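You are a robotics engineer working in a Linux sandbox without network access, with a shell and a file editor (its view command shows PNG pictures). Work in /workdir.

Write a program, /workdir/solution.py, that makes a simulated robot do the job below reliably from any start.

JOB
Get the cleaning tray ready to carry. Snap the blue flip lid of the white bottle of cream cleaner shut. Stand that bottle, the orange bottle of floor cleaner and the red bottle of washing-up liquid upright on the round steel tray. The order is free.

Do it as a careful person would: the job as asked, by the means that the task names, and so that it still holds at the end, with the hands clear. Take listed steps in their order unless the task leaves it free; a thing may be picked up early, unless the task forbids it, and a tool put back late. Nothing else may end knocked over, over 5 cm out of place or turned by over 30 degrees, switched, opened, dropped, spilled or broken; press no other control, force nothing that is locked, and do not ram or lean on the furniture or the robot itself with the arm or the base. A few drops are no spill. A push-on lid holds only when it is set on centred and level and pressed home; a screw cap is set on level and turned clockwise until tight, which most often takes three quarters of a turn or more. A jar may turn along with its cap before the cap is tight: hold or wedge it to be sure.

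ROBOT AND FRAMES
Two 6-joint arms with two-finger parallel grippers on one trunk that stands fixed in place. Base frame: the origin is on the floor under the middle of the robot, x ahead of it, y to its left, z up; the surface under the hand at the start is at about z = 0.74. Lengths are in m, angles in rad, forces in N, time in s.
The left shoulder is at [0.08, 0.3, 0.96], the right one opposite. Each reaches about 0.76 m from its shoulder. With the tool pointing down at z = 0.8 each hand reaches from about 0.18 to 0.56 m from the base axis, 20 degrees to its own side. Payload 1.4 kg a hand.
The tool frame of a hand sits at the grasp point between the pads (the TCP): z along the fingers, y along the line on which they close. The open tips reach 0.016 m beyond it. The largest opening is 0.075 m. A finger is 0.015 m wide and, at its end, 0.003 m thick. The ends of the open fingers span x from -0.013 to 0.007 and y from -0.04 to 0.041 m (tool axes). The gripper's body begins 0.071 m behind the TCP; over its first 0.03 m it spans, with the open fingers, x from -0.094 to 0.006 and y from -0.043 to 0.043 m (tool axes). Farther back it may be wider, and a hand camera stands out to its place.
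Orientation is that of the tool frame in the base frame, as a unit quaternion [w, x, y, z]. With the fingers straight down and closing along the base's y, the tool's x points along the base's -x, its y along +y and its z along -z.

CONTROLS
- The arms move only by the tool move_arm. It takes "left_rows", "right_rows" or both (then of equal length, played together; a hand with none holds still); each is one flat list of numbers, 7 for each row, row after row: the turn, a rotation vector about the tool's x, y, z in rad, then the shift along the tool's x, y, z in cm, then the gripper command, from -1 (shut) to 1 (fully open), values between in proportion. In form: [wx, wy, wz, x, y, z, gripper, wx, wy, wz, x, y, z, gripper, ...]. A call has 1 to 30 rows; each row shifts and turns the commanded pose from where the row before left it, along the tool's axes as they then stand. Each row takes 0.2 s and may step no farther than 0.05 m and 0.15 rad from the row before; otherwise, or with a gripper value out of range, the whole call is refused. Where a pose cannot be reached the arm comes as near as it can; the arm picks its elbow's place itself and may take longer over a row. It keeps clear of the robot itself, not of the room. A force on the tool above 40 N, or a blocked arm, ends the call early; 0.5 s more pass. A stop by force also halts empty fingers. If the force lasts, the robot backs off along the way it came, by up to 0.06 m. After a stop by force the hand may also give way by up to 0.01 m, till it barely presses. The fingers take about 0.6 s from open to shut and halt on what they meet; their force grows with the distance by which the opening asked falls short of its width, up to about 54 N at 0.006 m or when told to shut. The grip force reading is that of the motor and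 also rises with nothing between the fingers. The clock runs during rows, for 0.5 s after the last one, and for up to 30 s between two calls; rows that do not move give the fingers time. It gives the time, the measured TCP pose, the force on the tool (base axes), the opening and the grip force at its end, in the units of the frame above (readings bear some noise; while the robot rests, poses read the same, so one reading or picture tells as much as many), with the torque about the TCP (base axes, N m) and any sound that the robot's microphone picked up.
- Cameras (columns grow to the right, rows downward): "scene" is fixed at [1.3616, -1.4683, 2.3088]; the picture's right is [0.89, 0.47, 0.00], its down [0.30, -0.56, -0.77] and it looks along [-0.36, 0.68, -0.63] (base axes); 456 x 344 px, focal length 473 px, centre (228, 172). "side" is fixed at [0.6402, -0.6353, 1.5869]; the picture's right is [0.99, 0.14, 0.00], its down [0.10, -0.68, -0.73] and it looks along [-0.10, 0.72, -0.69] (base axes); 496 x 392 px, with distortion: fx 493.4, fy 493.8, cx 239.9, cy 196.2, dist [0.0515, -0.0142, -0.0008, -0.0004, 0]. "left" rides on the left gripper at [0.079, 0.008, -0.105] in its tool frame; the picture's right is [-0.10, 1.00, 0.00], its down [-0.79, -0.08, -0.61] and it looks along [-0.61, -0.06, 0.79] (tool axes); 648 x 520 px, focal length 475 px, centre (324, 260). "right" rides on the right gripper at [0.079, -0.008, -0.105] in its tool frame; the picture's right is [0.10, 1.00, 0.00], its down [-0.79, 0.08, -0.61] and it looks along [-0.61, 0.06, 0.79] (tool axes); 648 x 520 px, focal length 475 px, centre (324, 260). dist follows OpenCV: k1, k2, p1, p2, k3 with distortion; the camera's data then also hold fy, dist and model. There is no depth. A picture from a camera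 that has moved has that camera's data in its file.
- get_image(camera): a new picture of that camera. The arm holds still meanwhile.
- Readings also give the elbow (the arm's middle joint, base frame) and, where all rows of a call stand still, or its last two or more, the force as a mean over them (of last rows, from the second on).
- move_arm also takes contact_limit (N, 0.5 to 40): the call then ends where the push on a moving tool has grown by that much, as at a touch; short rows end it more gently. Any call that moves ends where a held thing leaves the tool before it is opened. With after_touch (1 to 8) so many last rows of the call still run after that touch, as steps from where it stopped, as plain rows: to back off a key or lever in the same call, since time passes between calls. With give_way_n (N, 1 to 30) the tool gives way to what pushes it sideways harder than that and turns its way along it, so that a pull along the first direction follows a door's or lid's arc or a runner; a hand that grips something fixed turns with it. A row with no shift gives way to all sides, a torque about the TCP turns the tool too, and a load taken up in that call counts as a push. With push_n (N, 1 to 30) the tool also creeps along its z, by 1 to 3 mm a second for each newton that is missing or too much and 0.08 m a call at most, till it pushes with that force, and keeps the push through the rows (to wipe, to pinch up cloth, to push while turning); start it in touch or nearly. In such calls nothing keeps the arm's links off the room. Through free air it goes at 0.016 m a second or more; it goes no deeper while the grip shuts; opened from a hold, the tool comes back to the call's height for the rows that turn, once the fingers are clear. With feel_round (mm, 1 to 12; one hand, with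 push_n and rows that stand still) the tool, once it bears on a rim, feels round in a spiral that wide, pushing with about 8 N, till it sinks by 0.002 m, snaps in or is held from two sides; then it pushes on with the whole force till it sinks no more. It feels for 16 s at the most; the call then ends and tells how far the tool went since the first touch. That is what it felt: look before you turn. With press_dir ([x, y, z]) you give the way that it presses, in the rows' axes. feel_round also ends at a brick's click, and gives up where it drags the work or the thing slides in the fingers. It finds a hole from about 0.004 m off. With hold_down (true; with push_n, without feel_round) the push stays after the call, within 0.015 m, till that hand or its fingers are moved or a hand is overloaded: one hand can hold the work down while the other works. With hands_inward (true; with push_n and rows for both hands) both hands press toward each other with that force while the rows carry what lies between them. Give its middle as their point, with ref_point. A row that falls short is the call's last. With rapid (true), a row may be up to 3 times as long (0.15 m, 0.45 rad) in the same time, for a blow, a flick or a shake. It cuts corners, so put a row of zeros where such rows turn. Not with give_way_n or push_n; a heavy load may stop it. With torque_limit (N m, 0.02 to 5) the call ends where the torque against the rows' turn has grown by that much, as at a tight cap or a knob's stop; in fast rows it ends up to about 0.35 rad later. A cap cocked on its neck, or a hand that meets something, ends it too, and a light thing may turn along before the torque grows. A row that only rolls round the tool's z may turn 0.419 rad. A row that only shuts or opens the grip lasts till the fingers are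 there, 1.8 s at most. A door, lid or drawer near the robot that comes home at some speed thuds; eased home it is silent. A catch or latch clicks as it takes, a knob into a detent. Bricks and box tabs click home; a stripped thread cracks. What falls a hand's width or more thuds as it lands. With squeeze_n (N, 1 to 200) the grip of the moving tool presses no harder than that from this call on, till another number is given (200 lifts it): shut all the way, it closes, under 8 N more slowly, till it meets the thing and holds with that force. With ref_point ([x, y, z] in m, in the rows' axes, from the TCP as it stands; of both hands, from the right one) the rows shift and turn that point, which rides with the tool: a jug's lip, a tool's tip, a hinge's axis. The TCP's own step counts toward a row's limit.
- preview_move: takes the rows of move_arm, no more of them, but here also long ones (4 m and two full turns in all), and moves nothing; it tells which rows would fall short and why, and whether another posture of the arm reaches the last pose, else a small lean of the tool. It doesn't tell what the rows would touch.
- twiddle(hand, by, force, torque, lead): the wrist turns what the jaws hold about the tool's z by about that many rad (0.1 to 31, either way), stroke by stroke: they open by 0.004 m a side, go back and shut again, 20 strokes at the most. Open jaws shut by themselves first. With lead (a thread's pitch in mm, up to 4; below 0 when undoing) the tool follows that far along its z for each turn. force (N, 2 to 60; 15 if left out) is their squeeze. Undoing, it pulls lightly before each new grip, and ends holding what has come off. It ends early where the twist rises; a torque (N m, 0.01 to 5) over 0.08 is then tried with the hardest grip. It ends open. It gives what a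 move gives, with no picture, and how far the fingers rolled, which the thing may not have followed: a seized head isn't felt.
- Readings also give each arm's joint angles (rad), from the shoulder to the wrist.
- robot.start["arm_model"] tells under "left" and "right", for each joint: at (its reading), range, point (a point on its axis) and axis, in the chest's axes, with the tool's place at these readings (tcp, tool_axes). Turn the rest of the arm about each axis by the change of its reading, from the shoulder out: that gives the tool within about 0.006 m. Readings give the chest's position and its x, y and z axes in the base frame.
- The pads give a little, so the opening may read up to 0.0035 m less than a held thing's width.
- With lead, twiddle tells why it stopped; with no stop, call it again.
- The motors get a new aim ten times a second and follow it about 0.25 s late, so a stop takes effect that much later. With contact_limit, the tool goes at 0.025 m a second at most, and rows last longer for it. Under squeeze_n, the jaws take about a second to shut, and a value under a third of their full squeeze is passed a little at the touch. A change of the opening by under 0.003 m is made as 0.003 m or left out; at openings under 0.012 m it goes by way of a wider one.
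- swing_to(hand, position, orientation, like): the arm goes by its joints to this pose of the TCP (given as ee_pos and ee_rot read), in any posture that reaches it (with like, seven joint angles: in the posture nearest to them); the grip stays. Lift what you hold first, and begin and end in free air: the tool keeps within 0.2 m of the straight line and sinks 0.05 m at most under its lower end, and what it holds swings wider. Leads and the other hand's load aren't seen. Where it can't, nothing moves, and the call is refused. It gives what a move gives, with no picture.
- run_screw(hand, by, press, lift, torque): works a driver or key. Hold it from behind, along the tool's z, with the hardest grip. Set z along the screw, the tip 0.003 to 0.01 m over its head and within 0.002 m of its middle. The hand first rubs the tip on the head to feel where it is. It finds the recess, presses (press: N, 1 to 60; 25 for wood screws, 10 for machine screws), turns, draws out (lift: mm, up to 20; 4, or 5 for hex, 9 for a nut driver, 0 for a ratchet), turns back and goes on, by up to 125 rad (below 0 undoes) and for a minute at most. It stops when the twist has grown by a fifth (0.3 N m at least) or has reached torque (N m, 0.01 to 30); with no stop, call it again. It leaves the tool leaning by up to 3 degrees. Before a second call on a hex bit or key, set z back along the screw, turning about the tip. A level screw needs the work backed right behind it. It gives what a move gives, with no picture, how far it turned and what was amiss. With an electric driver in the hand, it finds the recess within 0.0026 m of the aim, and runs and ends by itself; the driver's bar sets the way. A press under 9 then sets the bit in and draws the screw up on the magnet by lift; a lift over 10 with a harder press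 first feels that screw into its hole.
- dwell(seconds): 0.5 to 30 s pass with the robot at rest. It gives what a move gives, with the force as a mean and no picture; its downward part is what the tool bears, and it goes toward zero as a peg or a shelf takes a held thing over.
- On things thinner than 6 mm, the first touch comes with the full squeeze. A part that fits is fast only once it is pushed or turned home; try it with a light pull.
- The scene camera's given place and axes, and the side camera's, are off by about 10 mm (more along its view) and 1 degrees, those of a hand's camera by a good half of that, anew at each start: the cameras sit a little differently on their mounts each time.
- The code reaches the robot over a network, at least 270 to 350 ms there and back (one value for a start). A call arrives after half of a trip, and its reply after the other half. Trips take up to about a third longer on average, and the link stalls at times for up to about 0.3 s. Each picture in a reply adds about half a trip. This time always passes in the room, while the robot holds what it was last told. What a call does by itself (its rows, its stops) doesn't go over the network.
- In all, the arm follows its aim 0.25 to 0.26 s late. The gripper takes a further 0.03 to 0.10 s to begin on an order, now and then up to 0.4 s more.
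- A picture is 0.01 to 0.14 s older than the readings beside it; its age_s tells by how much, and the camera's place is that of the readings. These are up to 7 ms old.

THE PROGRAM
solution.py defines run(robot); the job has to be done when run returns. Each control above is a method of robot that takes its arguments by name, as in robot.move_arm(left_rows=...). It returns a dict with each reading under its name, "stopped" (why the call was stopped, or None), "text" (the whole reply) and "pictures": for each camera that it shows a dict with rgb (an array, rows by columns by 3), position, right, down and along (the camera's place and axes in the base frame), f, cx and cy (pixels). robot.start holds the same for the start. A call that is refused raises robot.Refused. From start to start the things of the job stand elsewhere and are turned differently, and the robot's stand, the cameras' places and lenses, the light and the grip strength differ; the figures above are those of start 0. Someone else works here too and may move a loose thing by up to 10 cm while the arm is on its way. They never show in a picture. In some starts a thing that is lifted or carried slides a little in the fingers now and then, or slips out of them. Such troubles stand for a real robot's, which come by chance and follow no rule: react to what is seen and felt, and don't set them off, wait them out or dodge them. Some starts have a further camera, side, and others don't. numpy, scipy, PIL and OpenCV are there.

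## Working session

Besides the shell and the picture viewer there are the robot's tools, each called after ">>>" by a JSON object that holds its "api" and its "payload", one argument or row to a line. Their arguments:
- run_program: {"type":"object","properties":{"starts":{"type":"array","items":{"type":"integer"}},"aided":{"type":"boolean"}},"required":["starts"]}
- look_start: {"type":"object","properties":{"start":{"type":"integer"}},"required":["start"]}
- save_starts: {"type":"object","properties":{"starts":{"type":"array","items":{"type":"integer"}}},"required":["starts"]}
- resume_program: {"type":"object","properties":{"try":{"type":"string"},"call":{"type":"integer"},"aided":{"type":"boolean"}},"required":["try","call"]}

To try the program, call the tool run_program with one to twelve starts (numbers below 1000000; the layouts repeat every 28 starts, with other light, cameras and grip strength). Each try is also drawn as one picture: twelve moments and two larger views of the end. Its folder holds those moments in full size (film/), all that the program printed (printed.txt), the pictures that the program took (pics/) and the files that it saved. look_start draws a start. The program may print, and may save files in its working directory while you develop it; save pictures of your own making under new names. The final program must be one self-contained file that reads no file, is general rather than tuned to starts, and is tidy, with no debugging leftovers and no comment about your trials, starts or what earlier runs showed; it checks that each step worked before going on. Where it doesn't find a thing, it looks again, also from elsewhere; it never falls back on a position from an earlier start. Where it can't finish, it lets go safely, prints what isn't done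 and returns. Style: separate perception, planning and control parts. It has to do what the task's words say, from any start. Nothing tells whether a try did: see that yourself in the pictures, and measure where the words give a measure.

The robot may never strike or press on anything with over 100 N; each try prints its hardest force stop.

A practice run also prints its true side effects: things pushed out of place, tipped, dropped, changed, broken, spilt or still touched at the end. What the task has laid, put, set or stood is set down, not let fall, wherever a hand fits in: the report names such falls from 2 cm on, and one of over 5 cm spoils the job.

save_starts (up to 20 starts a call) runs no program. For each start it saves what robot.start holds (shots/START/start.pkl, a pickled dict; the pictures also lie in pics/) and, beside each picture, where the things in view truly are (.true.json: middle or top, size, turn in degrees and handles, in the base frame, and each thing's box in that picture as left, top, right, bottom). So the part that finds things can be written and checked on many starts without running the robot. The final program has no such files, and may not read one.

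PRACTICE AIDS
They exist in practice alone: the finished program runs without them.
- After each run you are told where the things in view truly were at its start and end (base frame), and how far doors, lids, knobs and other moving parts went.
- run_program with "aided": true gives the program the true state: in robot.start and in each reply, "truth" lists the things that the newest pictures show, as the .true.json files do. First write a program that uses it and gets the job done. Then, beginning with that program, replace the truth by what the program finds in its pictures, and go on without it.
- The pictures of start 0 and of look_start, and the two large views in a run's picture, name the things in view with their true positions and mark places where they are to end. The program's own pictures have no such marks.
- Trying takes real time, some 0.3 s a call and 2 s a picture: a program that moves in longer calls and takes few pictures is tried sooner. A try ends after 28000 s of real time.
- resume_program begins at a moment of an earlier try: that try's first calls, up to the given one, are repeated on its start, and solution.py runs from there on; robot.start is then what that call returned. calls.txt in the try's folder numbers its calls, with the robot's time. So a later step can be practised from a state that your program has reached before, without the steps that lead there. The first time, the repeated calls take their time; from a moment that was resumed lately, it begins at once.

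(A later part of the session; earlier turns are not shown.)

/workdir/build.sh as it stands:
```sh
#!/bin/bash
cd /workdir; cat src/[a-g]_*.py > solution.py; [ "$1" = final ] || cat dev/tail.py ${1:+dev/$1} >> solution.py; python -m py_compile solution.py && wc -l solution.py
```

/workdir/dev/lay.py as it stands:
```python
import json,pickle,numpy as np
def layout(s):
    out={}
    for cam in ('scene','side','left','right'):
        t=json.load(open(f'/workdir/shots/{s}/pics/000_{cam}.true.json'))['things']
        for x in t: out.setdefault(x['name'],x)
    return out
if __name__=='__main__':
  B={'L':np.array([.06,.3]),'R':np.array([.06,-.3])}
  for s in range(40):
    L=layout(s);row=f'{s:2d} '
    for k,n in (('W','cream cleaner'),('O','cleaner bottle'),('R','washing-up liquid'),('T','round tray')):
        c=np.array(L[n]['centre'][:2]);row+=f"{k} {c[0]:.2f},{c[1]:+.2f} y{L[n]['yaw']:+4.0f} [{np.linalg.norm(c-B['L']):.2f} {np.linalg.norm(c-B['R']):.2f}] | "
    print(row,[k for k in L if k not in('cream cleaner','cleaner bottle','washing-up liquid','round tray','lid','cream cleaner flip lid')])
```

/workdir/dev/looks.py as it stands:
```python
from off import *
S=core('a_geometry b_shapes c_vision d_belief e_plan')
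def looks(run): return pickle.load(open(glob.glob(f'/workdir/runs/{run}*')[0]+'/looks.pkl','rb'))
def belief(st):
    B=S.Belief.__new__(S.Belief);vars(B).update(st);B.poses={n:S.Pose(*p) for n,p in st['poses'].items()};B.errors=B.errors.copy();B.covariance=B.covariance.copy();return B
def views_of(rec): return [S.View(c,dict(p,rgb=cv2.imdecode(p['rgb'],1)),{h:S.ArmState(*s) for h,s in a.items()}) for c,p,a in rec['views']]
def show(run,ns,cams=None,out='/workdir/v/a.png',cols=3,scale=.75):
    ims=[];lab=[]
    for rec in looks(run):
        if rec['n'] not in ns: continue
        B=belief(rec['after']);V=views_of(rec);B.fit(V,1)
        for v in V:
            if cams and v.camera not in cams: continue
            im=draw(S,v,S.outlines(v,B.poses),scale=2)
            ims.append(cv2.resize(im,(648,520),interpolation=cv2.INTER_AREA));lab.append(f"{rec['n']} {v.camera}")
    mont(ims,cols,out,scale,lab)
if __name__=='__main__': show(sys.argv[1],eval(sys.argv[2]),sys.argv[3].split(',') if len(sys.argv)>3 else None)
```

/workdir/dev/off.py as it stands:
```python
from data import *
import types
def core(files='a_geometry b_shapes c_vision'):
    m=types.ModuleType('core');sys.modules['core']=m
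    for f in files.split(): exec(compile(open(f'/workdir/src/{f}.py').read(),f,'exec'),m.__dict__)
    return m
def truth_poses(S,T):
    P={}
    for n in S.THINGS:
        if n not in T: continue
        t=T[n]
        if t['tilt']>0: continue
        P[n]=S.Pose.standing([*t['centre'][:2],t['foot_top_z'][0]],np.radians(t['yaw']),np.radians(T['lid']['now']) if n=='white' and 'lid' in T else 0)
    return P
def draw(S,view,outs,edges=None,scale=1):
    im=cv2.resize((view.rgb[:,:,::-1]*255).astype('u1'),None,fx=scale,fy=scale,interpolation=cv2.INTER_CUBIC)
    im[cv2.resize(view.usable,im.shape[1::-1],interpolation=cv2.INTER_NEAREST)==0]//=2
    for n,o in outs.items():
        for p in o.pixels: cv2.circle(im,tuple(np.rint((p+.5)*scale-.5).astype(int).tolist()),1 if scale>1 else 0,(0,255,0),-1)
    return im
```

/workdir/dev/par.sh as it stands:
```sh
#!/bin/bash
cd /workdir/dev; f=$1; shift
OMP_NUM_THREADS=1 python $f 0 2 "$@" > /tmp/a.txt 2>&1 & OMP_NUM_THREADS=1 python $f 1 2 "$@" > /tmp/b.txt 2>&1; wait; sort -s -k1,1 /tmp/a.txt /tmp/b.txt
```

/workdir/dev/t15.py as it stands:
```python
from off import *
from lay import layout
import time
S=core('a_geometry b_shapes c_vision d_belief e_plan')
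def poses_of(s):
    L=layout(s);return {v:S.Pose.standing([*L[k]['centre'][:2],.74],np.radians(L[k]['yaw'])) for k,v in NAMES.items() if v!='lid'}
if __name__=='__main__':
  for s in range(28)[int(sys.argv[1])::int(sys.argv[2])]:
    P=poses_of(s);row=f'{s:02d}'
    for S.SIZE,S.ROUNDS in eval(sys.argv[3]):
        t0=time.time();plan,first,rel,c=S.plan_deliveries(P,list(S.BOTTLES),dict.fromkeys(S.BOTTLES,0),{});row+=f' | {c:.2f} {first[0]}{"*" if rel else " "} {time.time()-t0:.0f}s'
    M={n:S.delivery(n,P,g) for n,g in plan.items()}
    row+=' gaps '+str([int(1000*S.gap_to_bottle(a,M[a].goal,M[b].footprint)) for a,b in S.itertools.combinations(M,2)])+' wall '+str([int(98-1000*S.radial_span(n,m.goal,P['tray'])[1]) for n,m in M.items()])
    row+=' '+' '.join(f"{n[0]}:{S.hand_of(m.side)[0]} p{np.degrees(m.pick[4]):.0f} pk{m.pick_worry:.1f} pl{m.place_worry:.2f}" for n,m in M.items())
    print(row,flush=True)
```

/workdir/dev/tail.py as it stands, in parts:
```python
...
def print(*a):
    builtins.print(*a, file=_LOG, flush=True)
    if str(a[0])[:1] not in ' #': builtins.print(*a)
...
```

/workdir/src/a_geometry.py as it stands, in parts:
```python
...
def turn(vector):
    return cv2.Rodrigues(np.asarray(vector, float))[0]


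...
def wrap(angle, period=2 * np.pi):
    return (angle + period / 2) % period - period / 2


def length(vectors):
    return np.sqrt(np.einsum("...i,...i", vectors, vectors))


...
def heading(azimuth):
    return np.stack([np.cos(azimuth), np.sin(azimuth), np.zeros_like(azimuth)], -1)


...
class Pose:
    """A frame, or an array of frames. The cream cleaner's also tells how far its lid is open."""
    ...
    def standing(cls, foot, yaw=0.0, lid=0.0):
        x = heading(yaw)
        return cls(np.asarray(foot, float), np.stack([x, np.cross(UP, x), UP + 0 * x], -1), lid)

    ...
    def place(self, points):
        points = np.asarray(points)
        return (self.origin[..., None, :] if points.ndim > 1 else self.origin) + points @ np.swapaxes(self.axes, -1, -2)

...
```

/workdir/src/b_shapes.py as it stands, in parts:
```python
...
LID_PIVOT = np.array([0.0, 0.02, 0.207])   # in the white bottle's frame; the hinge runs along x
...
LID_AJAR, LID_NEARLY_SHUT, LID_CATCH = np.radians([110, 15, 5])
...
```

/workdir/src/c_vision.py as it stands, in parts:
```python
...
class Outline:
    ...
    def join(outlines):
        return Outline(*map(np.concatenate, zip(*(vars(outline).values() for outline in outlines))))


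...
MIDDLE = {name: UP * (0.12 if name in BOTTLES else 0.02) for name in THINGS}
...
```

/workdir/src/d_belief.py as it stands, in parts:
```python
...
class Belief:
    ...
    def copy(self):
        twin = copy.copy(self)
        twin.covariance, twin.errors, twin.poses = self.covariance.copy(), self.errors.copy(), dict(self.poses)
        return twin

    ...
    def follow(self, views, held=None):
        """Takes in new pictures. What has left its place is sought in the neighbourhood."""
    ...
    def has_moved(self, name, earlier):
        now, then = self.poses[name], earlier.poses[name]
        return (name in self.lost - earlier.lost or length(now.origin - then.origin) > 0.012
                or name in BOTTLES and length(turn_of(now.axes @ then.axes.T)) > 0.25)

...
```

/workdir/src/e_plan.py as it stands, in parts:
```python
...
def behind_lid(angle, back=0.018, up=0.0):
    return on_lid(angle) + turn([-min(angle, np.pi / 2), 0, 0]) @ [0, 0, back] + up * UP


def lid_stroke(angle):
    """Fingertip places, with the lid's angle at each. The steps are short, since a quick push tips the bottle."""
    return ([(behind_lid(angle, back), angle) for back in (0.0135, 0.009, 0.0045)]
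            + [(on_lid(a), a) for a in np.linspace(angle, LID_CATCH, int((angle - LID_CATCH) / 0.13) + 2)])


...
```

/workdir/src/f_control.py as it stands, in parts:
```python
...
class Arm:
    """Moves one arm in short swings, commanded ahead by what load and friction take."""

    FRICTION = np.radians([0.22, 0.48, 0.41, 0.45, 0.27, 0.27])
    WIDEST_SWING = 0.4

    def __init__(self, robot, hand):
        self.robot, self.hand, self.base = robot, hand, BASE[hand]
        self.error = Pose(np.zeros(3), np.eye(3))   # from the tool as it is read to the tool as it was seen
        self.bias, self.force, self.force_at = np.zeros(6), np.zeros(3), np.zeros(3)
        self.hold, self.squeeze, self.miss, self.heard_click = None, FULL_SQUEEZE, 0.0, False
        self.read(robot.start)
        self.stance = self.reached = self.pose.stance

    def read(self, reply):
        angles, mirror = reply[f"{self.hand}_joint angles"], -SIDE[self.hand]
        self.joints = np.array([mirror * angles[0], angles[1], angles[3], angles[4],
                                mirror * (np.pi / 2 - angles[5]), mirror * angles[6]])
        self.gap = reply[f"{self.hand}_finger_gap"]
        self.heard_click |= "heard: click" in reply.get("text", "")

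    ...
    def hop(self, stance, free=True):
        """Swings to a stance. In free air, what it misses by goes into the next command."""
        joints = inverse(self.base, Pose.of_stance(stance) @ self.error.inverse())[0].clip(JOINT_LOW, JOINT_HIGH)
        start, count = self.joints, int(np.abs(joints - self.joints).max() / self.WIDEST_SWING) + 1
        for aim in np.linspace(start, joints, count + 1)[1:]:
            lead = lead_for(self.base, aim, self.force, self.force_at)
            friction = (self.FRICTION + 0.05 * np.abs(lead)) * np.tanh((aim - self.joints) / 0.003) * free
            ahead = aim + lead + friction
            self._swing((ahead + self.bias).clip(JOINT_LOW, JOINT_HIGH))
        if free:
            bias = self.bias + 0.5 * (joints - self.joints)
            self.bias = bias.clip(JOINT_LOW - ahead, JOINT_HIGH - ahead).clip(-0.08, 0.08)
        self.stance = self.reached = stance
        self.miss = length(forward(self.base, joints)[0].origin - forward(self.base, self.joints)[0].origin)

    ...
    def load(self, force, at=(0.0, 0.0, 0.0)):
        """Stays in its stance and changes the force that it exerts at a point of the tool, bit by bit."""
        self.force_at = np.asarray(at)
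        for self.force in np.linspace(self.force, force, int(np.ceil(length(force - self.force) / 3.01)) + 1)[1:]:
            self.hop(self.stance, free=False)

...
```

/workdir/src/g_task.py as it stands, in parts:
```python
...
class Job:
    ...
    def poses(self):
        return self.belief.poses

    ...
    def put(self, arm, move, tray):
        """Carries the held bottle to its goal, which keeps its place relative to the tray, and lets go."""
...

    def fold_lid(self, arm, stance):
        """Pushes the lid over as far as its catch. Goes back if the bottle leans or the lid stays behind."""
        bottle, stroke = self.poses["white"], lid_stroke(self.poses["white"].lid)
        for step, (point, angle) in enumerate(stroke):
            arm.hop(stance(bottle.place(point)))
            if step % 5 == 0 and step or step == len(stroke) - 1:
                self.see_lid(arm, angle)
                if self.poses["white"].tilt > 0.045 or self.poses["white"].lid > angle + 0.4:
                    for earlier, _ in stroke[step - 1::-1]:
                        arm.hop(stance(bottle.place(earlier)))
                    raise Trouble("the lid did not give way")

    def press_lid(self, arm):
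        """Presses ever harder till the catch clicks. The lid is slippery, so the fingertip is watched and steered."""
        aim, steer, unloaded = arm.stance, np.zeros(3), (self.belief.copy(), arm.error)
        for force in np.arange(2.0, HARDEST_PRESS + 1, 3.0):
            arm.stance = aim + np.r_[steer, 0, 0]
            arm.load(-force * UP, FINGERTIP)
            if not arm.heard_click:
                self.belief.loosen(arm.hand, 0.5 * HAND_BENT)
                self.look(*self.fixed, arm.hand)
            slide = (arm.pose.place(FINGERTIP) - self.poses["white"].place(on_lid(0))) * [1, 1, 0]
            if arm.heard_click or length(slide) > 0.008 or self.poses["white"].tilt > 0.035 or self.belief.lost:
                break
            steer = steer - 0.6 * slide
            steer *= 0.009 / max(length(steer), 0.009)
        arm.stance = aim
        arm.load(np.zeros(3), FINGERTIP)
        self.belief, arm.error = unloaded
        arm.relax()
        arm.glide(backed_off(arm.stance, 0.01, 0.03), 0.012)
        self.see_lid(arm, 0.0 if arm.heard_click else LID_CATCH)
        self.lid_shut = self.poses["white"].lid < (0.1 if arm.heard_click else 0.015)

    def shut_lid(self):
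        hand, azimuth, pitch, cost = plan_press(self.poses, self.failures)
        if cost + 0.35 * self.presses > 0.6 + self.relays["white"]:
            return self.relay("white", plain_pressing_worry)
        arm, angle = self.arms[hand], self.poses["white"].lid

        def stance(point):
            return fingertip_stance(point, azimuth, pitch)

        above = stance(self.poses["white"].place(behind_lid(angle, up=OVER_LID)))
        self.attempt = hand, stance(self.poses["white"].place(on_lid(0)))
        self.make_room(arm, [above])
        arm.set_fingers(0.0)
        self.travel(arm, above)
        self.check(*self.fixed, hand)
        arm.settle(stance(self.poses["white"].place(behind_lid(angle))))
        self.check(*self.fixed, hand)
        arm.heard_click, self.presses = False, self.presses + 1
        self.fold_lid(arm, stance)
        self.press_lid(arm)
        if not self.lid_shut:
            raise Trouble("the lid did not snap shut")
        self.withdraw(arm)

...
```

View /workdir/v/a.png

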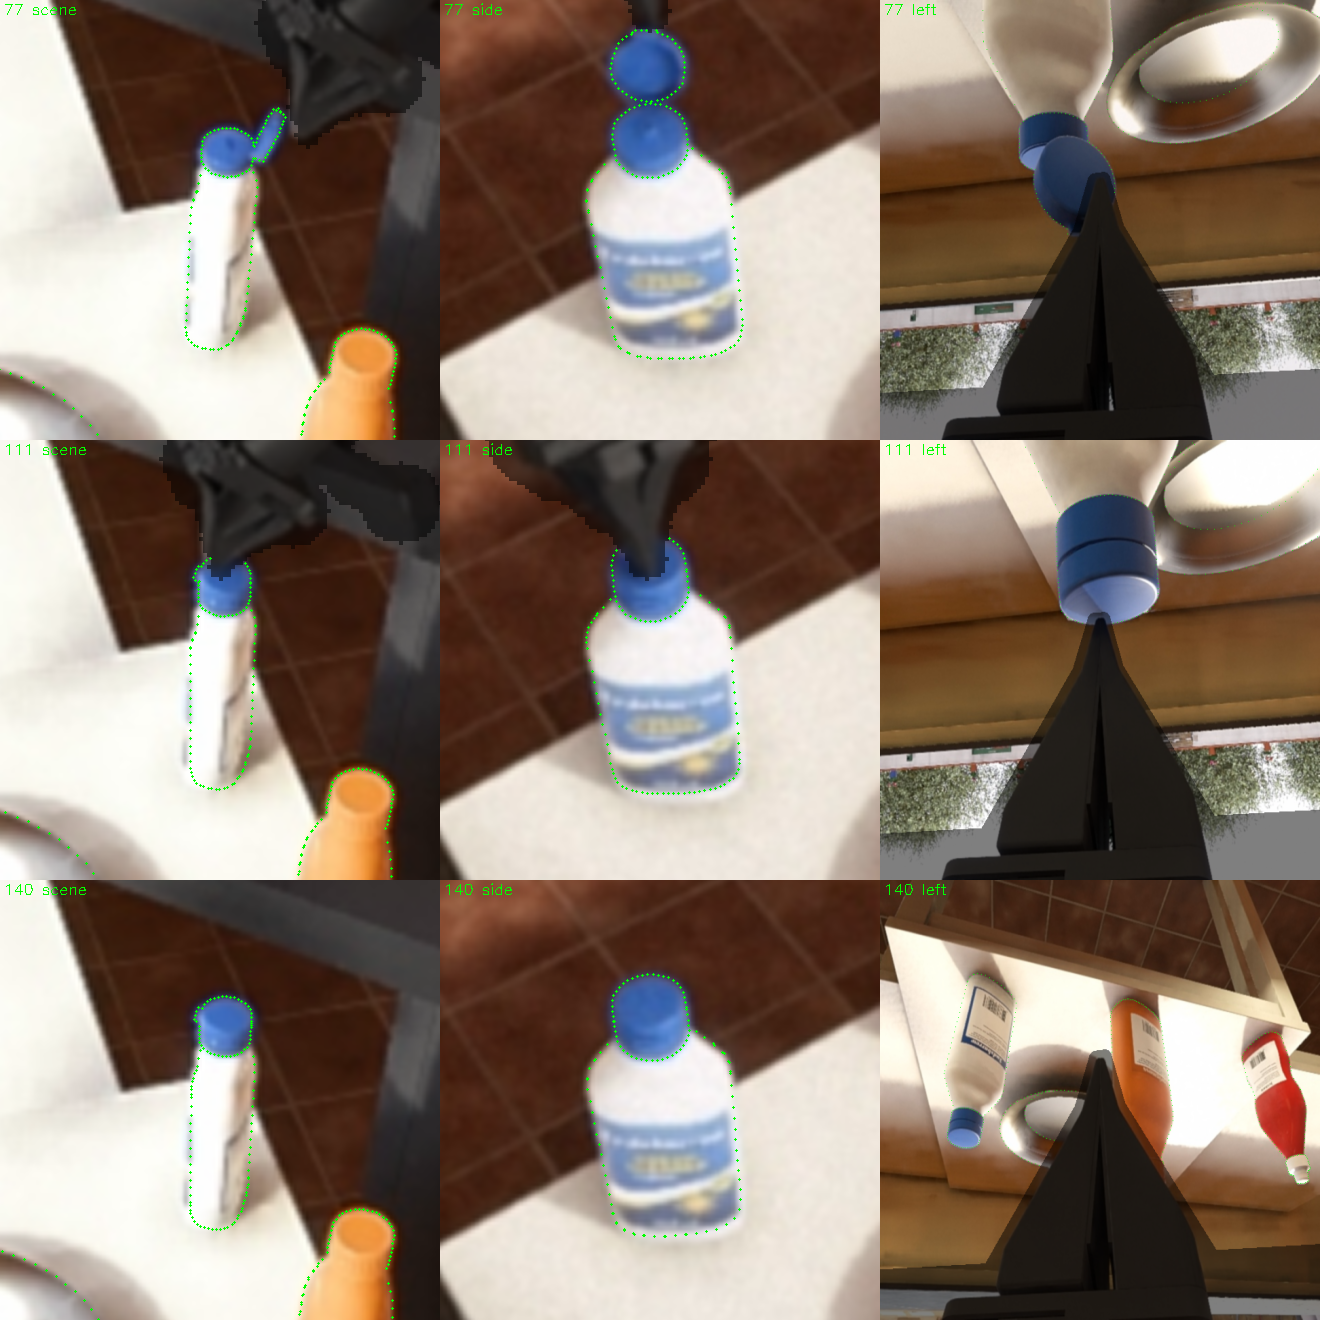

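```bash
cd /workdir && cat > /tmp/ed.py <<'EOF'
def sub(f, a, b):
    s = open('src/' + f).read()
    assert s.count(a) == 1, (f, a, s.count(a))
    open('src/' + f, 'w').write(s.replace(a, b))
sub('e_plan.py', 'turn([-min(angle, np.pi / 2), 0, 0]) @ [0, 0, back]', 'turn([-min(angle, LID_AJAR), 0, 0]) @ [0, 0, back]')
sub('f_control.py', '''    WIDEST_SWING = 0.4
''', '''    WIDEST_SWING = 0.4
    STRETCHED, STRETCHED_SWING = 1.1, 0.12   # with its elbow this straight, a quick loaded arm reads a large force
''')
sub('f_control.py', '''        start, count = self.joints, int(np.abs(joints - self.joints).max() / self.WIDEST_SWING) + 1
''', '''        widest = self.STRETCHED_SWING if self.hold and self.joints[2] < self.STRETCHED else self.WIDEST_SWING
        start, count = self.joints, int(np.abs(joints - self.joints).max() / widest) + 1
''')
sub('g_task.py', '''    def fold_lid(self, arm, stance):
        """Pushes the lid over as far as its catch. Goes back if the bottle leans or the lid stays behind."""
        bottle, stroke = self.poses["white"], lid_stroke(self.poses["white"].lid)
''', '''    def lean_since(self, earlier):
        """How far the cream cleaner has tipped. Its cap shows better than its foot, so the cap must have moved."""
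        now = self.poses["white"]
        return min(now.tilt, length(now.place(LID_PIVOT) - earlier.place(LID_PIVOT)) / LID_PIVOT[2])

    def fold_lid(self, arm, bottle, stance):
        """Pushes the lid over as far as its catch. Goes back if the bottle leans or the lid stays behind."""
        stroke = lid_stroke(bottle.lid)
''')
sub('g_task.py', 'if self.poses["white"].tilt > 0.045 or', 'if self.lean_since(bottle) > 0.045 or')
sub('g_task.py', 'def press_lid(self, arm):', 'def press_lid(self, arm, bottle):')
sub('g_task.py', 'self.poses["white"].tilt > 0.035 or', 'self.lean_since(bottle) > 0.035 or')
sub('g_task.py', '''        self.fold_lid(arm, stance)
        self.press_lid(arm)
''', '''        untouched = self.poses["white"]
        self.fold_lid(arm, untouched, stance)
        self.press_lid(arm, untouched)
''')
EOF
python /tmp/ed.py && cat dev/px.py && ./build.sh px.py && awk 'length>120{print FILENAME":"FNR": "$0}' src/*.py; cd dev && timeout 400 ./par.sh mock.py "[(21,),(0,)]" | cut -c1-400
```

```text
_shut = Job.shut_lid
def shut_lid(self):
    _shut(self)
    if self.lid_shut or SPY.n > 330: raise SystemExit
Job.shut_lid = shut_lid
_run2 = run
def run(robot):
    try: _run2(robot)
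    except SystemExit: pass
2010 solution.py
00 OK calls 430 [] ['430 Done.'] 56s
21 OK calls 550 [] ['550 Done.'] 66s
```

>>> {"api": "run_program", "payload": {
  "starts": [308,305,24,0,1,2,3,4,5,6,7,8],
  "aided": true
}}

```text
start 308: the program ran to its end; ended at 177 s after 148 calls; force stops 0; side effects: none; picture: runs/043_start308/film.png
truly, at the start (base frame, m): cream cleaner flip lid middle [0.463, 0.045, 0.964], turned to 110.0 degrees (shut 0.0, open 150.0); cream cleaner middle [0.476, 0.018, 0.843], turned 25.0 degrees; round tray middle [0.67, -0.132, 0.763], turned -62.0 degrees; cleaner bottle middle [0.547, 0.12, 0.864], turned 38.0 degrees; washing-up liquid middle [0.784, 0.207, 0.852], turned 82.0 degrees; lid middle [0.547, 0.12, 0.979], turned 38.0 degrees
truly, at the end (base frame, m): cream cleaner flip lid middle [0.476, 0.017, 0.95], turned to -0.0 degrees (shut 0.0, open 150.0); cream cleaner middle [0.476, 0.018, 0.843], turned 25.0 degrees; round tray middle [0.67, -0.132, 0.763], turned -62.0 degrees; cleaner bottle middle [0.547, 0.12, 0.864], turned 38.0 degrees; washing-up liquid middle [0.784, 0.207, 0.852], turned 82.0 degrees; lid middle [0.547, 0.12, 0.979], turned 38.0 degrees
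truly, parts that move: cream cleaner flip lid turns from 0 (shut) to 150 (open) degrees: 110 at the start, -0 to 110 on the way, -0 at the end
calls 148 cpu 34

start 305: the program ran to its end; ended at 161 s after 139 calls; force stops 0; side effects: none; picture: runs/043_start305/film.png
truly, at the start (base frame, m): cream cleaner flip lid middle [0.426, -0.059, 0.964], turned to 110.0 degrees (shut 0.0, open 150.0); cream cleaner middle [0.433, -0.089, 0.843], turned 12.0 degrees; round tray middle [0.747, -0.165, 0.763], turned 28.0 degrees; cleaner bottle middle [0.598, 0.094, 0.864], turned 21.0 degrees; washing-up liquid middle [0.778, 0.277, 0.852], turned 118.0 degrees; lid middle [0.598, 0.094, 0.979], turned 21.0 degrees
truly, at the end (base frame, m): cream cleaner flip lid middle [0.433, -0.089, 0.95], turned to -0.0 degrees (shut 0.0, open 150.0); cream cleaner middle [0.433, -0.089, 0.843], turned 12.0 degrees; round tray middle [0.747, -0.165, 0.763], turned 28.0 degrees; cleaner bottle middle [0.598, 0.094, 0.864], turned 21.0 degrees; washing-up liquid middle [0.778, 0.277, 0.852], turned 118.0 degrees; lid middle [0.598, 0.094, 0.979], turned 21.0 degrees
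truly, parts that move: cream cleaner flip lid turns from 0 (shut) to 150 (open) degrees: 110 at the start, -0 to 110 on the way, -0 at the end
calls 139 cpu 32

start 24: the program ran to its end; ended at 176 s after 163 calls; force stops 0; side effects: none; picture: runs/043_start24/film.png
truly, at the start (base frame, m): cream cleaner flip lid middle [0.777, -0.272, 0.964], turned to 110.0 degrees (shut 0.0, open 150.0); cream cleaner middle [0.778, -0.242, 0.843], turned 178.0 degrees; round tray middle [0.798, 0.144, 0.763], turned 28.0 degrees; cleaner bottle middle [0.57, -0.105, 0.864], turned 84.0 degrees; washing-up liquid middle [0.383, 0.136, 0.852], turned 16.0 degrees; lid middle [0.57, -0.105, 0.979], turned 84.0 degrees
truly, at the end (base frame, m): cream cleaner flip lid middle [0.778, -0.241, 0.95], turned to -0.0 degrees (shut 0.0, open 150.0); cream cleaner middle [0.778, -0.242, 0.843], turned 178.0 degrees; round tray middle [0.798, 0.144, 0.763], turned 28.0 degrees; cleaner bottle middle [0.57, -0.105, 0.864], turned 84.0 degrees; washing-up liquid middle [0.383, 0.136, 0.852], turned 16.0 degrees; lid middle [0.57, -0.105, 0.979], turned 84.0 degrees
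truly, parts that move: cream cleaner flip lid turns from 0 (shut) to 150 (open) degrees: 110 at the start, -0 to 110 on the way, -0 at the end
calls 163 cpu 31

start 0: the program ran to its end; ended at 173 s after 142 calls; force stops 0; side effects: none; picture: runs/043_start0/film.png
truly, at the start (base frame, m): cream cleaner flip lid middle [0.463, 0.045, 0.964], turned to 110.0 degrees (shut 0.0, open 150.0); cream cleaner middle [0.476, 0.018, 0.843], turned 25.0 degrees; round tray middle [0.67, -0.132, 0.763], turned -62.0 degrees; cleaner bottle middle [0.547, 0.12, 0.864], turned 38.0 degrees; washing-up liquid middle [0.784, 0.207, 0.852], turned 82.0 degrees; lid middle [0.547, 0.12, 0.979], turned 38.0 degrees
truly, at the end (base frame, m): cream cleaner flip lid middle [0.476, 0.017, 0.95], turned to -0.0 degrees (shut 0.0, open 150.0); cream cleaner middle [0.476, 0.018, 0.843], turned 25.0 degrees; round tray middle [0.67, -0.132, 0.763], turned -62.0 degrees; cleaner bottle middle [0.547, 0.12, 0.864], turned 38.0 degrees; washing-up liquid middle [0.784, 0.207, 0.852], turned 82.0 degrees; lid middle [0.547, 0.12, 0.979], turned 38.0 degrees
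truly, parts that move: cream cleaner flip lid turns from 0 (shut) to 150 (open) degrees: 110 at the start, -0 to 110 on the way, -0 at the end
calls 142 cpu 34

start 1: the program ran to its end; ended at 167 s after 151 calls; force stops 0; side effects: none; picture: runs/043_start1/film.png
truly, at the start (base frame, m): cream cleaner flip lid middle [0.501, -0.206, 0.964], turned to 110.0 degrees (shut 0.0, open 150.0); cream cleaner middle [0.489, -0.234, 0.843], turned -23.0 degrees; round tray middle [0.805, -0.112, 0.763], turned -56.0 degrees; cleaner bottle middle [0.543, 0.095, 0.864], turned 0.0 degrees; washing-up liquid middle [0.79, 0.233, 0.852], turned 69.0 degrees; lid middle [0.543, 0.095, 0.979], turned 0.0 degrees
truly, at the end (base frame, m): cream cleaner flip lid middle [0.488, -0.234, 0.95], turned to -0.0 degrees (shut 0.0, open 150.0); cream cleaner middle [0.489, -0.234, 0.843], turned -23.0 degrees; round tray middle [0.805, -0.112, 0.763], turned -56.0 degrees; cleaner bottle middle [0.543, 0.095, 0.864], turned 0.0 degrees; washing-up liquid middle [0.79, 0.233, 0.852], turned 69.0 degrees; lid middle [0.543, 0.095, 0.979], turned 0.0 degrees
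truly, parts that move: cream cleaner flip lid turns from 0 (shut) to 150 (open) degrees: 110 at the start, -0 to 110 on the way, -0 at the end
calls 151 cpu 29

start 2: the program ran to its end; ended at 190 s after 159 calls; force stops 0; side effects: none; picture: runs/043_start2/film.png
truly, at the start (base frame, m): cream cleaner flip lid middle [0.484, -0.121, 0.964], turned to 110.0 degrees (shut 0.0, open 150.0); cream cleaner middle [0.457, -0.135, 0.843], turned -62.0 degrees; round tray middle [0.812, 0.139, 0.763], turned -149.0 degrees; cleaner bottle middle [0.52, 0.041, 0.864], turned -108.0 degrees; washing-up liquid middle [0.414, 0.237, 0.852], turned -136.0 degrees; lid middle [0.52, 0.041, 0.979], turned -108.0 degrees
truly, at the end (base frame, m): cream cleaner flip lid middle [0.457, -0.135, 0.95], turned to -0.0 degrees (shut 0.0, open 150.0); cream cleaner middle [0.457, -0.135, 0.843], turned -62.0 degrees; round tray middle [0.812, 0.139, 0.763], turned -149.0 degrees; cleaner bottle middle [0.52, 0.041, 0.864], turned -108.0 degrees; washing-up liquid middle [0.414, 0.237, 0.852], turned -136.0 degrees; lid middle [0.52, 0.041, 0.979], turned -108.0 degrees
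truly, parts that move: cream cleaner flip lid turns from 0 (shut) to 150 (open) degrees: 110 at the start, -0 to 110 on the way, -0 at the end
calls 159 cpu 32

start 3: the program ran to its end; ended at 165 s after 139 calls; force stops 0; side effects: none; picture: runs/043_start3/film.png
truly, at the start (base frame, m): cream cleaner flip lid middle [0.54, 0.011, 0.964], turned to 110.0 degrees (shut 0.0, open 150.0); cream cleaner middle [0.532, 0.04, 0.843], turned -166.0 degrees; round tray middle [0.757, -0.26, 0.763], turned -58.0 degrees; cleaner bottle middle [0.581, 0.139, 0.864], turned -62.0 degrees; washing-up liquid middle [0.771, 0.192, 0.852], turned -72.0 degrees; lid middle [0.581, 0.139, 0.979], turned -62.0 degrees
truly, at the end (base frame, m): cream cleaner flip lid middle [0.532, 0.041, 0.95], turned to -0.0 degrees (shut 0.0, open 150.0); cream cleaner middle [0.532, 0.04, 0.843], turned -166.0 degrees; round tray middle [0.757, -0.26, 0.763], turned -58.0 degrees; cleaner bottle middle [0.581, 0.139, 0.864], turned -62.0 degrees; washing-up liquid middle [0.771, 0.192, 0.852], turned -72.0 degrees; lid middle [0.581, 0.139, 0.979], turned -62.0 degrees
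truly, parts that move: cream cleaner flip lid turns from 0 (shut) to 150 (open) degrees: 110 at the start, -0 to 110 on the way, -0 at the end
calls 139 cpu 31

start 4: the program ran to its end; ended at 152 s after 142 calls; force stops 0; side effects: none; picture: runs/043_start4/film.png
truly, at the start (base frame, m): cream cleaner flip lid middle [0.399, 0.338, 0.964], turned to 110.0 degrees (shut 0.0, open 150.0); cream cleaner middle [0.424, 0.356, 0.843], turned 126.0 degrees; round tray middle [0.574, 0.713, 0.763], turned -121.0 degrees; cleaner bottle middle [0.317, 0.603, 0.864], turned 139.0 degrees; washing-up liquid middle [0.294, 0.744, 0.852], turned 55.0 degrees; lid middle [0.317, 0.603, 0.979], turned 139.0 degrees
truly, at the end (base frame, m): cream cleaner flip lid middle [0.424, 0.356, 0.95], turned to -0.0 degrees (shut 0.0, open 150.0); cream cleaner middle [0.424, 0.356, 0.843], turned 126.0 degrees; round tray middle [0.574, 0.713, 0.763], turned -121.0 degrees; cleaner bottle middle [0.317, 0.603, 0.864], turned 139.0 degrees; washing-up liquid middle [0.294, 0.744, 0.852], turned 55.0 degrees; lid middle [0.317, 0.603, 0.979], turned 139.0 degrees
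truly, parts that move: cream cleaner flip lid turns from 0 (shut) to 150 (open) degrees: 110 at the start, 0 to 110 on the way, -0 at the end
calls 142 cpu 27

start 5: the program ran to its end; ended at 159 s after 140 calls; force stops 0; side effects: none; picture: runs/043_start5/film.png
truly, at the start (base frame, m): cream cleaner flip lid middle [0.552, -0.272, 0.964], turned to 110.0 degrees (shut 0.0, open 150.0); cream cleaner middle [0.532, -0.249, 0.843], turned -138.0 degrees; round tray middle [0.782, -0.021, 0.763], turned 12.0 degrees; cleaner bottle middle [0.495, -0.043, 0.864], turned -88.0 degrees; washing-up liquid middle [0.592, 0.217, 0.852], turned 178.0 degrees; lid middle [0.495, -0.043, 0.979], turned -88.0 degrees
truly, at the end (base frame, m): cream cleaner flip lid middle [0.532, -0.249, 0.95], turned to -0.0 degrees (shut 0.0, open 150.0); cream cleaner middle [0.532, -0.249, 0.843], turned -138.0 degrees; round tray middle [0.782, -0.021, 0.763], turned 12.0 degrees; cleaner bottle middle [0.495, -0.043, 0.864], turned -88.0 degrees; washing-up liquid middle [0.592, 0.217, 0.852], turned 178.0 degrees; lid middle [0.495, -0.043, 0.979], turned -88.0 degrees
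truly, parts that move: cream cleaner flip lid turns from 0 (shut) to 150 (open) degrees: 110 at the start, 0 to 110 on the way, -0 at the end
calls 140 cpu 30

start 6: the program ran to its end; ended at 274 s after 240 calls; force stops 0; side effects: none; picture: runs/043_start6/film.png
truly, at the start (base frame, m): cream cleaner flip lid middle [0.699, -0.25, 0.964], turned to 110.0 degrees (shut 0.0, open 150.0); cream cleaner middle [0.67, -0.257, 0.843], turned -78.0 degrees; round tray middle [0.713, 0.1, 0.763], turned 162.0 degrees; cleaner bottle middle [0.467, -0.103, 0.864], turned -43.0 degrees; washing-up liquid middle [0.329, 0.013, 0.852], turned 47.0 degrees; lid middle [0.467, -0.103, 0.979], turned -43.0 degrees
truly, at the end (base frame, m): cream cleaner flip lid middle [0.568, -0.061, 0.95], turned to -0.0 degrees (shut 0.0, open 150.0); cream cleaner middle [0.568, -0.061, 0.843], turned -17.0 degrees; round tray middle [0.713, 0.1, 0.763], turned 162.0 degrees; cleaner bottle middle [0.467, -0.103, 0.864], turned -43.0 degrees; washing-up liquid middle [0.329, 0.013, 0.852], turned 47.0 degrees; lid middle [0.467, -0.103, 0.979], turned -43.0 degrees
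truly, parts that move: cream cleaner flip lid turns from 0 (shut) to 150 (open) degrees: 110 at the start, 0 to 110.1 on the way, -0 at the end
calls 240 cpu 42

start 7: the program ran to its end; ended at 172 s after 150 calls; force stops 0; side effects: none; picture: runs/043_start7/film.png
truly, at the start (base frame, m): cream cleaner flip lid middle [0.478, -0.079, 0.964], turned to 110.0 degrees (shut 0.0, open 150.0); cream cleaner middle [0.479, -0.049, 0.843], turned 178.0 degrees; round tray middle [0.8, -0.131, 0.763], turned 96.0 degrees; cleaner bottle middle [0.595, 0.148, 0.864], turned -33.0 degrees; washing-up liquid middle [0.806, 0.378, 0.852], turned 0.0 degrees; lid middle [0.595, 0.148, 0.979], turned -33.0 degrees
truly, at the end (base frame, m): cream cleaner flip lid middle [0.479, -0.048, 0.95], turned to -0.0 degrees (shut 0.0, open 150.0); cream cleaner middle [0.479, -0.049, 0.843], turned 178.0 degrees; round tray middle [0.8, -0.131, 0.763], turned 96.0 degrees; cleaner bottle middle [0.595, 0.148, 0.864], turned -33.0 degrees; washing-up liquid middle [0.806, 0.378, 0.852], turned 0.0 degrees; lid middle [0.595, 0.148, 0.979], turned -33.0 degrees
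truly, parts that move: cream cleaner flip lid turns from 0 (shut) to 150 (open) degrees: 110 at the start, -0 to 110 on the way, -0 at the end
calls 150 cpu 31

start 8: the program ran to its end; ended at 192 s after 168 calls; force stops 0; side effects: none; picture: runs/043_start8/film.png
truly, at the start (base frame, m): cream cleaner flip lid middle [0.504, 0.051, 0.964], turned to 110.0 degrees (shut 0.0, open 150.0); cream cleaner middle [0.478, 0.035, 0.843], turned -59.0 degrees; round tray middle [0.742, 0.09, 0.763], turned -98.0 degrees; cleaner bottle middle [0.38, 0.227, 0.864], turned 23.0 degrees; washing-up liquid middle [0.354, 0.358, 0.852], turned -44.0 degrees; lid middle [0.38, 0.227, 0.979], turned 23.0 degrees
truly, at the end (base frame, m): cream cleaner flip lid middle [0.478, 0.035, 0.95], turned to -0.0 degrees (shut 0.0, open 150.0); cream cleaner middle [0.478, 0.035, 0.843], turned -59.0 degrees; round tray middle [0.742, 0.09, 0.763], turned -98.0 degrees; cleaner bottle middle [0.38, 0.227, 0.864], turned 23.0 degrees; washing-up liquid middle [0.354, 0.358, 0.852], turned -44.0 degrees; lid middle [0.38, 0.227, 0.979], turned 23.0 degrees
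truly, parts that move: cream cleaner flip lid turns from 0 (shut) to 150 (open) degrees: 110 at the start, -0 to 110 on the way, -0 at the end
calls 168 cpu 32
```

```bash
cd /workdir/dev && cat > t38.py <<'EOF'
from looks import *
from t15 import poses_of
for d in sorted(glob.glob('/workdir/runs/04[2-9]_*')+glob.glob('/workdir/runs/031_*')):
    k=int(d.split('start')[-1])
    try:L=pickle.load(open(d+'/looks.pkl','rb'))
    except Exception: continue
    T=poses_of(k%28);P=L[0]['after']['poses']
    e={n:round(1000*float(np.linalg.norm((P[n][0]-T[n].origin)[:2]))) for n in T}
    tray=max(np.linalg.norm((r['after']['poses']['tray'][0]-T['tray'].origin)[:2]) for r in L)
    sup=min(min(v for n,v in r['after']['support'].items() if n in T and r['after']['sight'][n]>40) for r in L)
    print(d[-12:],list(e.values()),'tray max',round(1000*tray),'least support',round(float(sup),2))
EOF
python t38.py
```

```text
031_start199 [6, 7, 6, 5] tray max 6 least support 0.55
031_start203 [3, 2, 2, 4] tray max 5 least support 0.53
031_start204 [5, 7, 8, 7] tray max 8 least support 0.41
031_start210 [2, 1, 1, 1] tray max 1 least support 0.6
031_start211 [5, 5, 4, 5] tray max 5 least support 0.49
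031_start215 [5, 7, 9, 7] tray max 8 least support 0.57
031_start216 [2, 3, 2, 1] tray max 1 least support 0.56
031_start217 [5, 4, 3, 2] tray max 9 least support 0.46
031_start220 [0, 1, 1, 1] tray max 6 least support 0.55
031_start221 [4, 4, 5, 6] tray max 7 least support 0.59
031_start222 [4, 3, 3, 5] tray max 5 least support 0.62
031_start223 [11, 10, 9, 11] tray max 18 least support 0.57
042_start300 [4, 4, 4, 4] tray max 4 least support 0.49
042_start301 [7, 5, 4, 6] tray max 10 least support 0.4
042_start302 [2, 2, 3, 2] tray max 4 least support 0.51
042_start303 [5, 4, 5, 5] tray max 5 least support 0.62
042_start304 [4, 3, 3, 4] tray max 8 least support 0.44
042_start305 [3, 5, 6, 5] tray max 7 least support 0.63
042_start306 [3, 3, 3, 3] tray max 4 least support 0.52
042_start307 [14, 12, 11, 14] tray max 19 least support 0.57
042_start308 [4, 5, 6, 4] tray max 5 least support 0.62
042_start309 [3, 3, 5, 4] tray max 5 least support 0.49
042_start310 [3, 4, 3, 3] tray max 3 least support 0.49
042_start311 [6, 6, 5, 5] tray max 6 least support 0.63
s/043_start0 [3, 4, 6, 3] tray max 3 least support 0.65
s/043_start1 [0, 1, 1, 1] tray max 1 least support 0.66
s/043_start2 [4, 4, 4, 3] tray max 3 least support 0.72
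/043_start24 [6, 4, 3, 6] tray max 6 least support 0.62
s/043_start3 [5, 4, 5, 5] tray max 5 least support 0.64
043_start305 [4, 5, 6, 6] tray max 6 least support 0.68
043_start308 [4, 5, 6, 3] tray max 3 least support 0.66
s/043_start4 [8, 9, 9, 10] tray max 11 least support 0.67
s/043_start5 [2, 4, 3, 0] tray max 1 least support 0.56
s/043_start6 [5, 5, 6, 4] tray max 5 least support 0.59
s/043_start7 [4, 4, 2, 4] tray max 5 least support 0.66
s/043_start8 [6, 7, 8, 6] tray max 6 least support 0.66
```

```bash
cd /workdir/dev && for f in ../runs/042_*/log.txt; do grep -m1 -o "look [a-z]*" $f; done | sort | uniq -c; cat > t39.py <<'EOF'
"""a thing is moved: corrupt the belief before a recorded look, and see what follow() makes of it"""
from looks import *
import time
part,parts=int(sys.argv[1]),int(sys.argv[2]);rng=np.random.default_rng(int(sys.argv[3])+part)
res={};t0=time.time()
runs=sorted(glob.glob('/workdir/runs/042_*'))[part::parts]
for d in runs:
    L=[r for r in pickle.load(open(d+'/looks.pkl','rb')) if r['kind']=='follow']
    for rec in [L[i] for i in rng.choice(len(L),int(sys.argv[4]),replace=False)]:
        B=belief(rec['belief']);A=belief(rec['after']);V=views_of(rec);held=rec['args'][0]
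        if rng.random()<.5:V=[v for v in V if v.camera!='side']
        tray=B.poses['tray']
        names=[n for n in S.THINGS if n!=held]
        n=rng.choice(names);p=B.poses[n]
        for _ in range(50):
            r=rng.uniform(.02,.1);sh=r*S.heading(rng.uniform(0,7));o=p.origin+sh
            if all(np.linalg.norm((o-q.origin)[:2])>(.085 if 'tray' not in(n,m) else .19*(np.linalg.norm((p.origin-q.origin)[:2])>.12)) for m,q in B.poses.items() if m!=n):break
        else: continue
        B.poses[n]=S.Pose.standing(o,p.yaw+rng.uniform(-.6,.6),p.lid);before=B.copy()
        B.follow(V,held)
        e={m:np.linalg.norm(B.poses[m].place(S.MIDDLE[m])-A.poses[m].place(S.MIDDLE[m])) for m in S.THINGS if m not in B.lost}
        y=abs(S.wrap(B.poses[n].yaw-A.poses[n].yaw,np.pi if p.lid<.3 else 2*np.pi))*(n!='tray')
        out='lost' if n in B.lost else 'found' if e[n]<.008 and y<.2 else 'rough' if e[n]<.02 else 'WRONG'
        flagged=B.has_moved(n,before);others=[m for m in e if m!=n and e[m]>.008]+sorted(B.lost-{n})
        res[out]=res.get(out,0)+1
        if out not in('found',) or not flagged or others:print(d[-3:],rec['n'],n,f'{r:.3f}',''.join(v.camera[:2] for v in V),out,round(e.get(n,0),3),'yaw',round(float(y),2),'flagged' if flagged else 'MISSED',others,'sight',B.sight[n],'sup',round(float(B.support[n]),2),flush=True)
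print('zz',res,round(time.time()-t0))
EOF
timeout 570 ./par.sh t39.py 1 22
```

```text
     12 look sdlr
300 198 white 0.034 scle rough 0.001 yaw 0.21 flagged [] sight 232 sup 0.56
300 301 white 0.026 scleri rough 0.001 yaw 0.4 flagged [] sight 163 sup 0.65
301 693 orange 0.034 scleri rough 0.001 yaw 1.47 flagged [] sight 191 sup 0.49
301 639 tray 0.069 scri WRONG 0.03 yaw 0.0 flagged [] sight 116 sup 0.47
301 576 tray 0.035 scsileri found 0.001 yaw 0.0 flagged ['red'] sight 297 sup 0.78
302 91 orange 0.060 scri rough 0.005 yaw 1.36 flagged [] sight 159 sup 0.47
302 106 orange 0.021 scri rough 0.003 yaw 1.29 flagged [] sight 166 sup 0.48
302 468 white 0.063 scri WRONG 0.063 yaw 0.55 MISSED [] sight 35 sup 0.09
303 368 white 0.076 scleri rough 0.001 yaw 0.45 flagged [] sight 270 sup 0.58
303 464 white 0.039 scleri rough 0.002 yaw 0.52 flagged [] sight 142 sup 0.69
304 373 orange 0.064 scleri rough 0.01 yaw 0.54 flagged [] sight 164 sup 0.57
304 226 red 0.024 scleri WRONG 0.115 yaw 0.02 flagged [] sight 45 sup 0.55
306 171 orange 0.091 scsiri rough 0.001 yaw 0.62 flagged [] sight 248 sup 0.52
308 184 white 0.068 scri rough 0.001 yaw 0.28 flagged [] sight 206 sup 0.75
309 288 white 0.071 scsiri rough 0.007 yaw 0.41 flagged [] sight 219 sup 0.67
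309 579 white 0.056 scleri rough 0.008 yaw 0.62 flagged [] sight 60 sup 0.71
311 347 orange 0.027 scleri rough 0.008 yaw 0.47 flagged [] sight 221 sup 0.69
zz {'found': 123, 'rough': 7, 'WRONG': 2} 239
zz {'found': 125, 'rough': 6, 'WRONG': 1} 232
```

```bash
cd /workdir/dev && cat > t39.py <<'EOF'
"""a thing is moved: corrupt the belief before a recorded look, follow through the next looks"""
from looks import *
import time
part,parts=int(sys.argv[1]),int(sys.argv[2]);rng=np.random.default_rng(int(sys.argv[3])+part)
res={};t0=time.time();N=3
runs=sorted(glob.glob('/workdir/runs/'+(sys.argv[5] if len(sys.argv)>5 else '042')+'_*'))[part::parts]
def same(a,b):return np.allclose(a[0],b[0]) and a[2]==b[2]
for d in runs:
    L=[r for r in pickle.load(open(d+'/looks.pkl','rb')) if r['kind']=='follow']
    for i in rng.choice(len(L)-N,int(sys.argv[4]),replace=False):
        rec=L[i];B=belief(rec['belief']);noside=rng.random()<.6
        if not hasattr(B,'unsettled'):B.unsettled={}
        names=[n for n in S.THINGS if all(n!=L[j]['args'][0] for j in range(i,i+N)) and all(same(L[j]['after']['poses'][n],L[j+1]['belief']['poses'][n]) for j in range(i,i+N-1))]
        n=rng.choice(names);p=B.poses[n]
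        for _ in range(50):
            r=rng.uniform(.015,.1);o=p.origin+r*S.heading(rng.uniform(0,7))
            if all(np.linalg.norm((o-q.origin)[:2])>(.085 if 'tray' not in(n,m) else .19*(np.linalg.norm((p.origin-q.origin)[:2])>.12)) for m,q in B.poses.items() if m!=n):break
        else: continue
        B.poses[n]=S.Pose.standing(o,p.yaw+rng.uniform(-.6,.6),p.lid);before=B.copy();hist=[]
        for j in range(i,i+N):
            rec=L[j];V=[v for v in views_of(rec) if not(noside and v.camera=='side')];A=belief(rec['after'])
            if j>i:
                for m in S.THINGS:
                    if not same(L[j-1]['after']['poses'][m],rec['belief']['poses'][m]):
                        q=S.Pose(*rec['belief']['poses'][m]);bl=B.block[m];B.put(m,q,np.sqrt(np.diag(rec['belief']['covariance'])[bl]))
            B.follow(V,rec['args'][0])
            e={m:np.linalg.norm(B.poses[m].place(S.MIDDLE[m])-A.poses[m].place(S.MIDDLE[m])) for m in S.THINGS if m not in B.lost}
            y=abs(S.wrap(B.poses[n].yaw-A.poses[n].yaw,np.pi if p.lid<.3 else 2*np.pi))*(n!='tray')
            out='lost' if n in B.lost else 'found' if e[n]<.008 and y<.2 else 'rough' if e[n]<.02 else 'WRONG'
            hist.append(f"{len(V)}:{out} {e.get(n,0):.3f} y{y:.2f} {B.support[n]:.2f}/{B.sight[n]}")
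            if out=='lost':break
        flagged=B.has_moved(n,before);others=[m for m in e if m!=n and e[m]>.008]+sorted(B.lost-{n})
        res[out]=res.get(out,0)+1
        if out!='found' or not flagged or others:print(d[-3:],L[i]['n'],n,f'{r:.3f}','noside'*noside,' | '.join(hist),'' if flagged else 'MISSED',others,flush=True)
print('zz',res,round(time.time()-t0))
EOF
timeout 575 ./par.sh t39.py 1 25
```

```text
    n=rng.choice(names);p=B.poses[n]
    n=rng.choice(names);p=B.poses[n]
  File "/workdir/dev/t39.py", line 14, in <module>
  File "numpy/random/_generator.pyx", line 869, in numpy.random._generator.Generator.choice
  File "/workdir/dev/t39.py", line 14, in <module>
  File "numpy/random/_generator.pyx", line 869, in numpy.random._generator.Generator.choice
300 198 orange 0.069 noside 2:lost 0.000 y0.27 0.00/0  []
301 569 white 0.024  4:found 0.000 y0.00 0.65/367 | 4:found 0.001 y0.01 0.66/369 | 4:found 0.001 y0.01 0.67/387  ['red']
301 591 tray 0.065 noside 3:lost 0.000 y0.00 0.00/0  ['red']
Traceback (most recent call last):
Traceback (most recent call last):
ValueError: a cannot be empty unless no samples are taken
ValueError: a cannot be empty unless no samples are taken
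```

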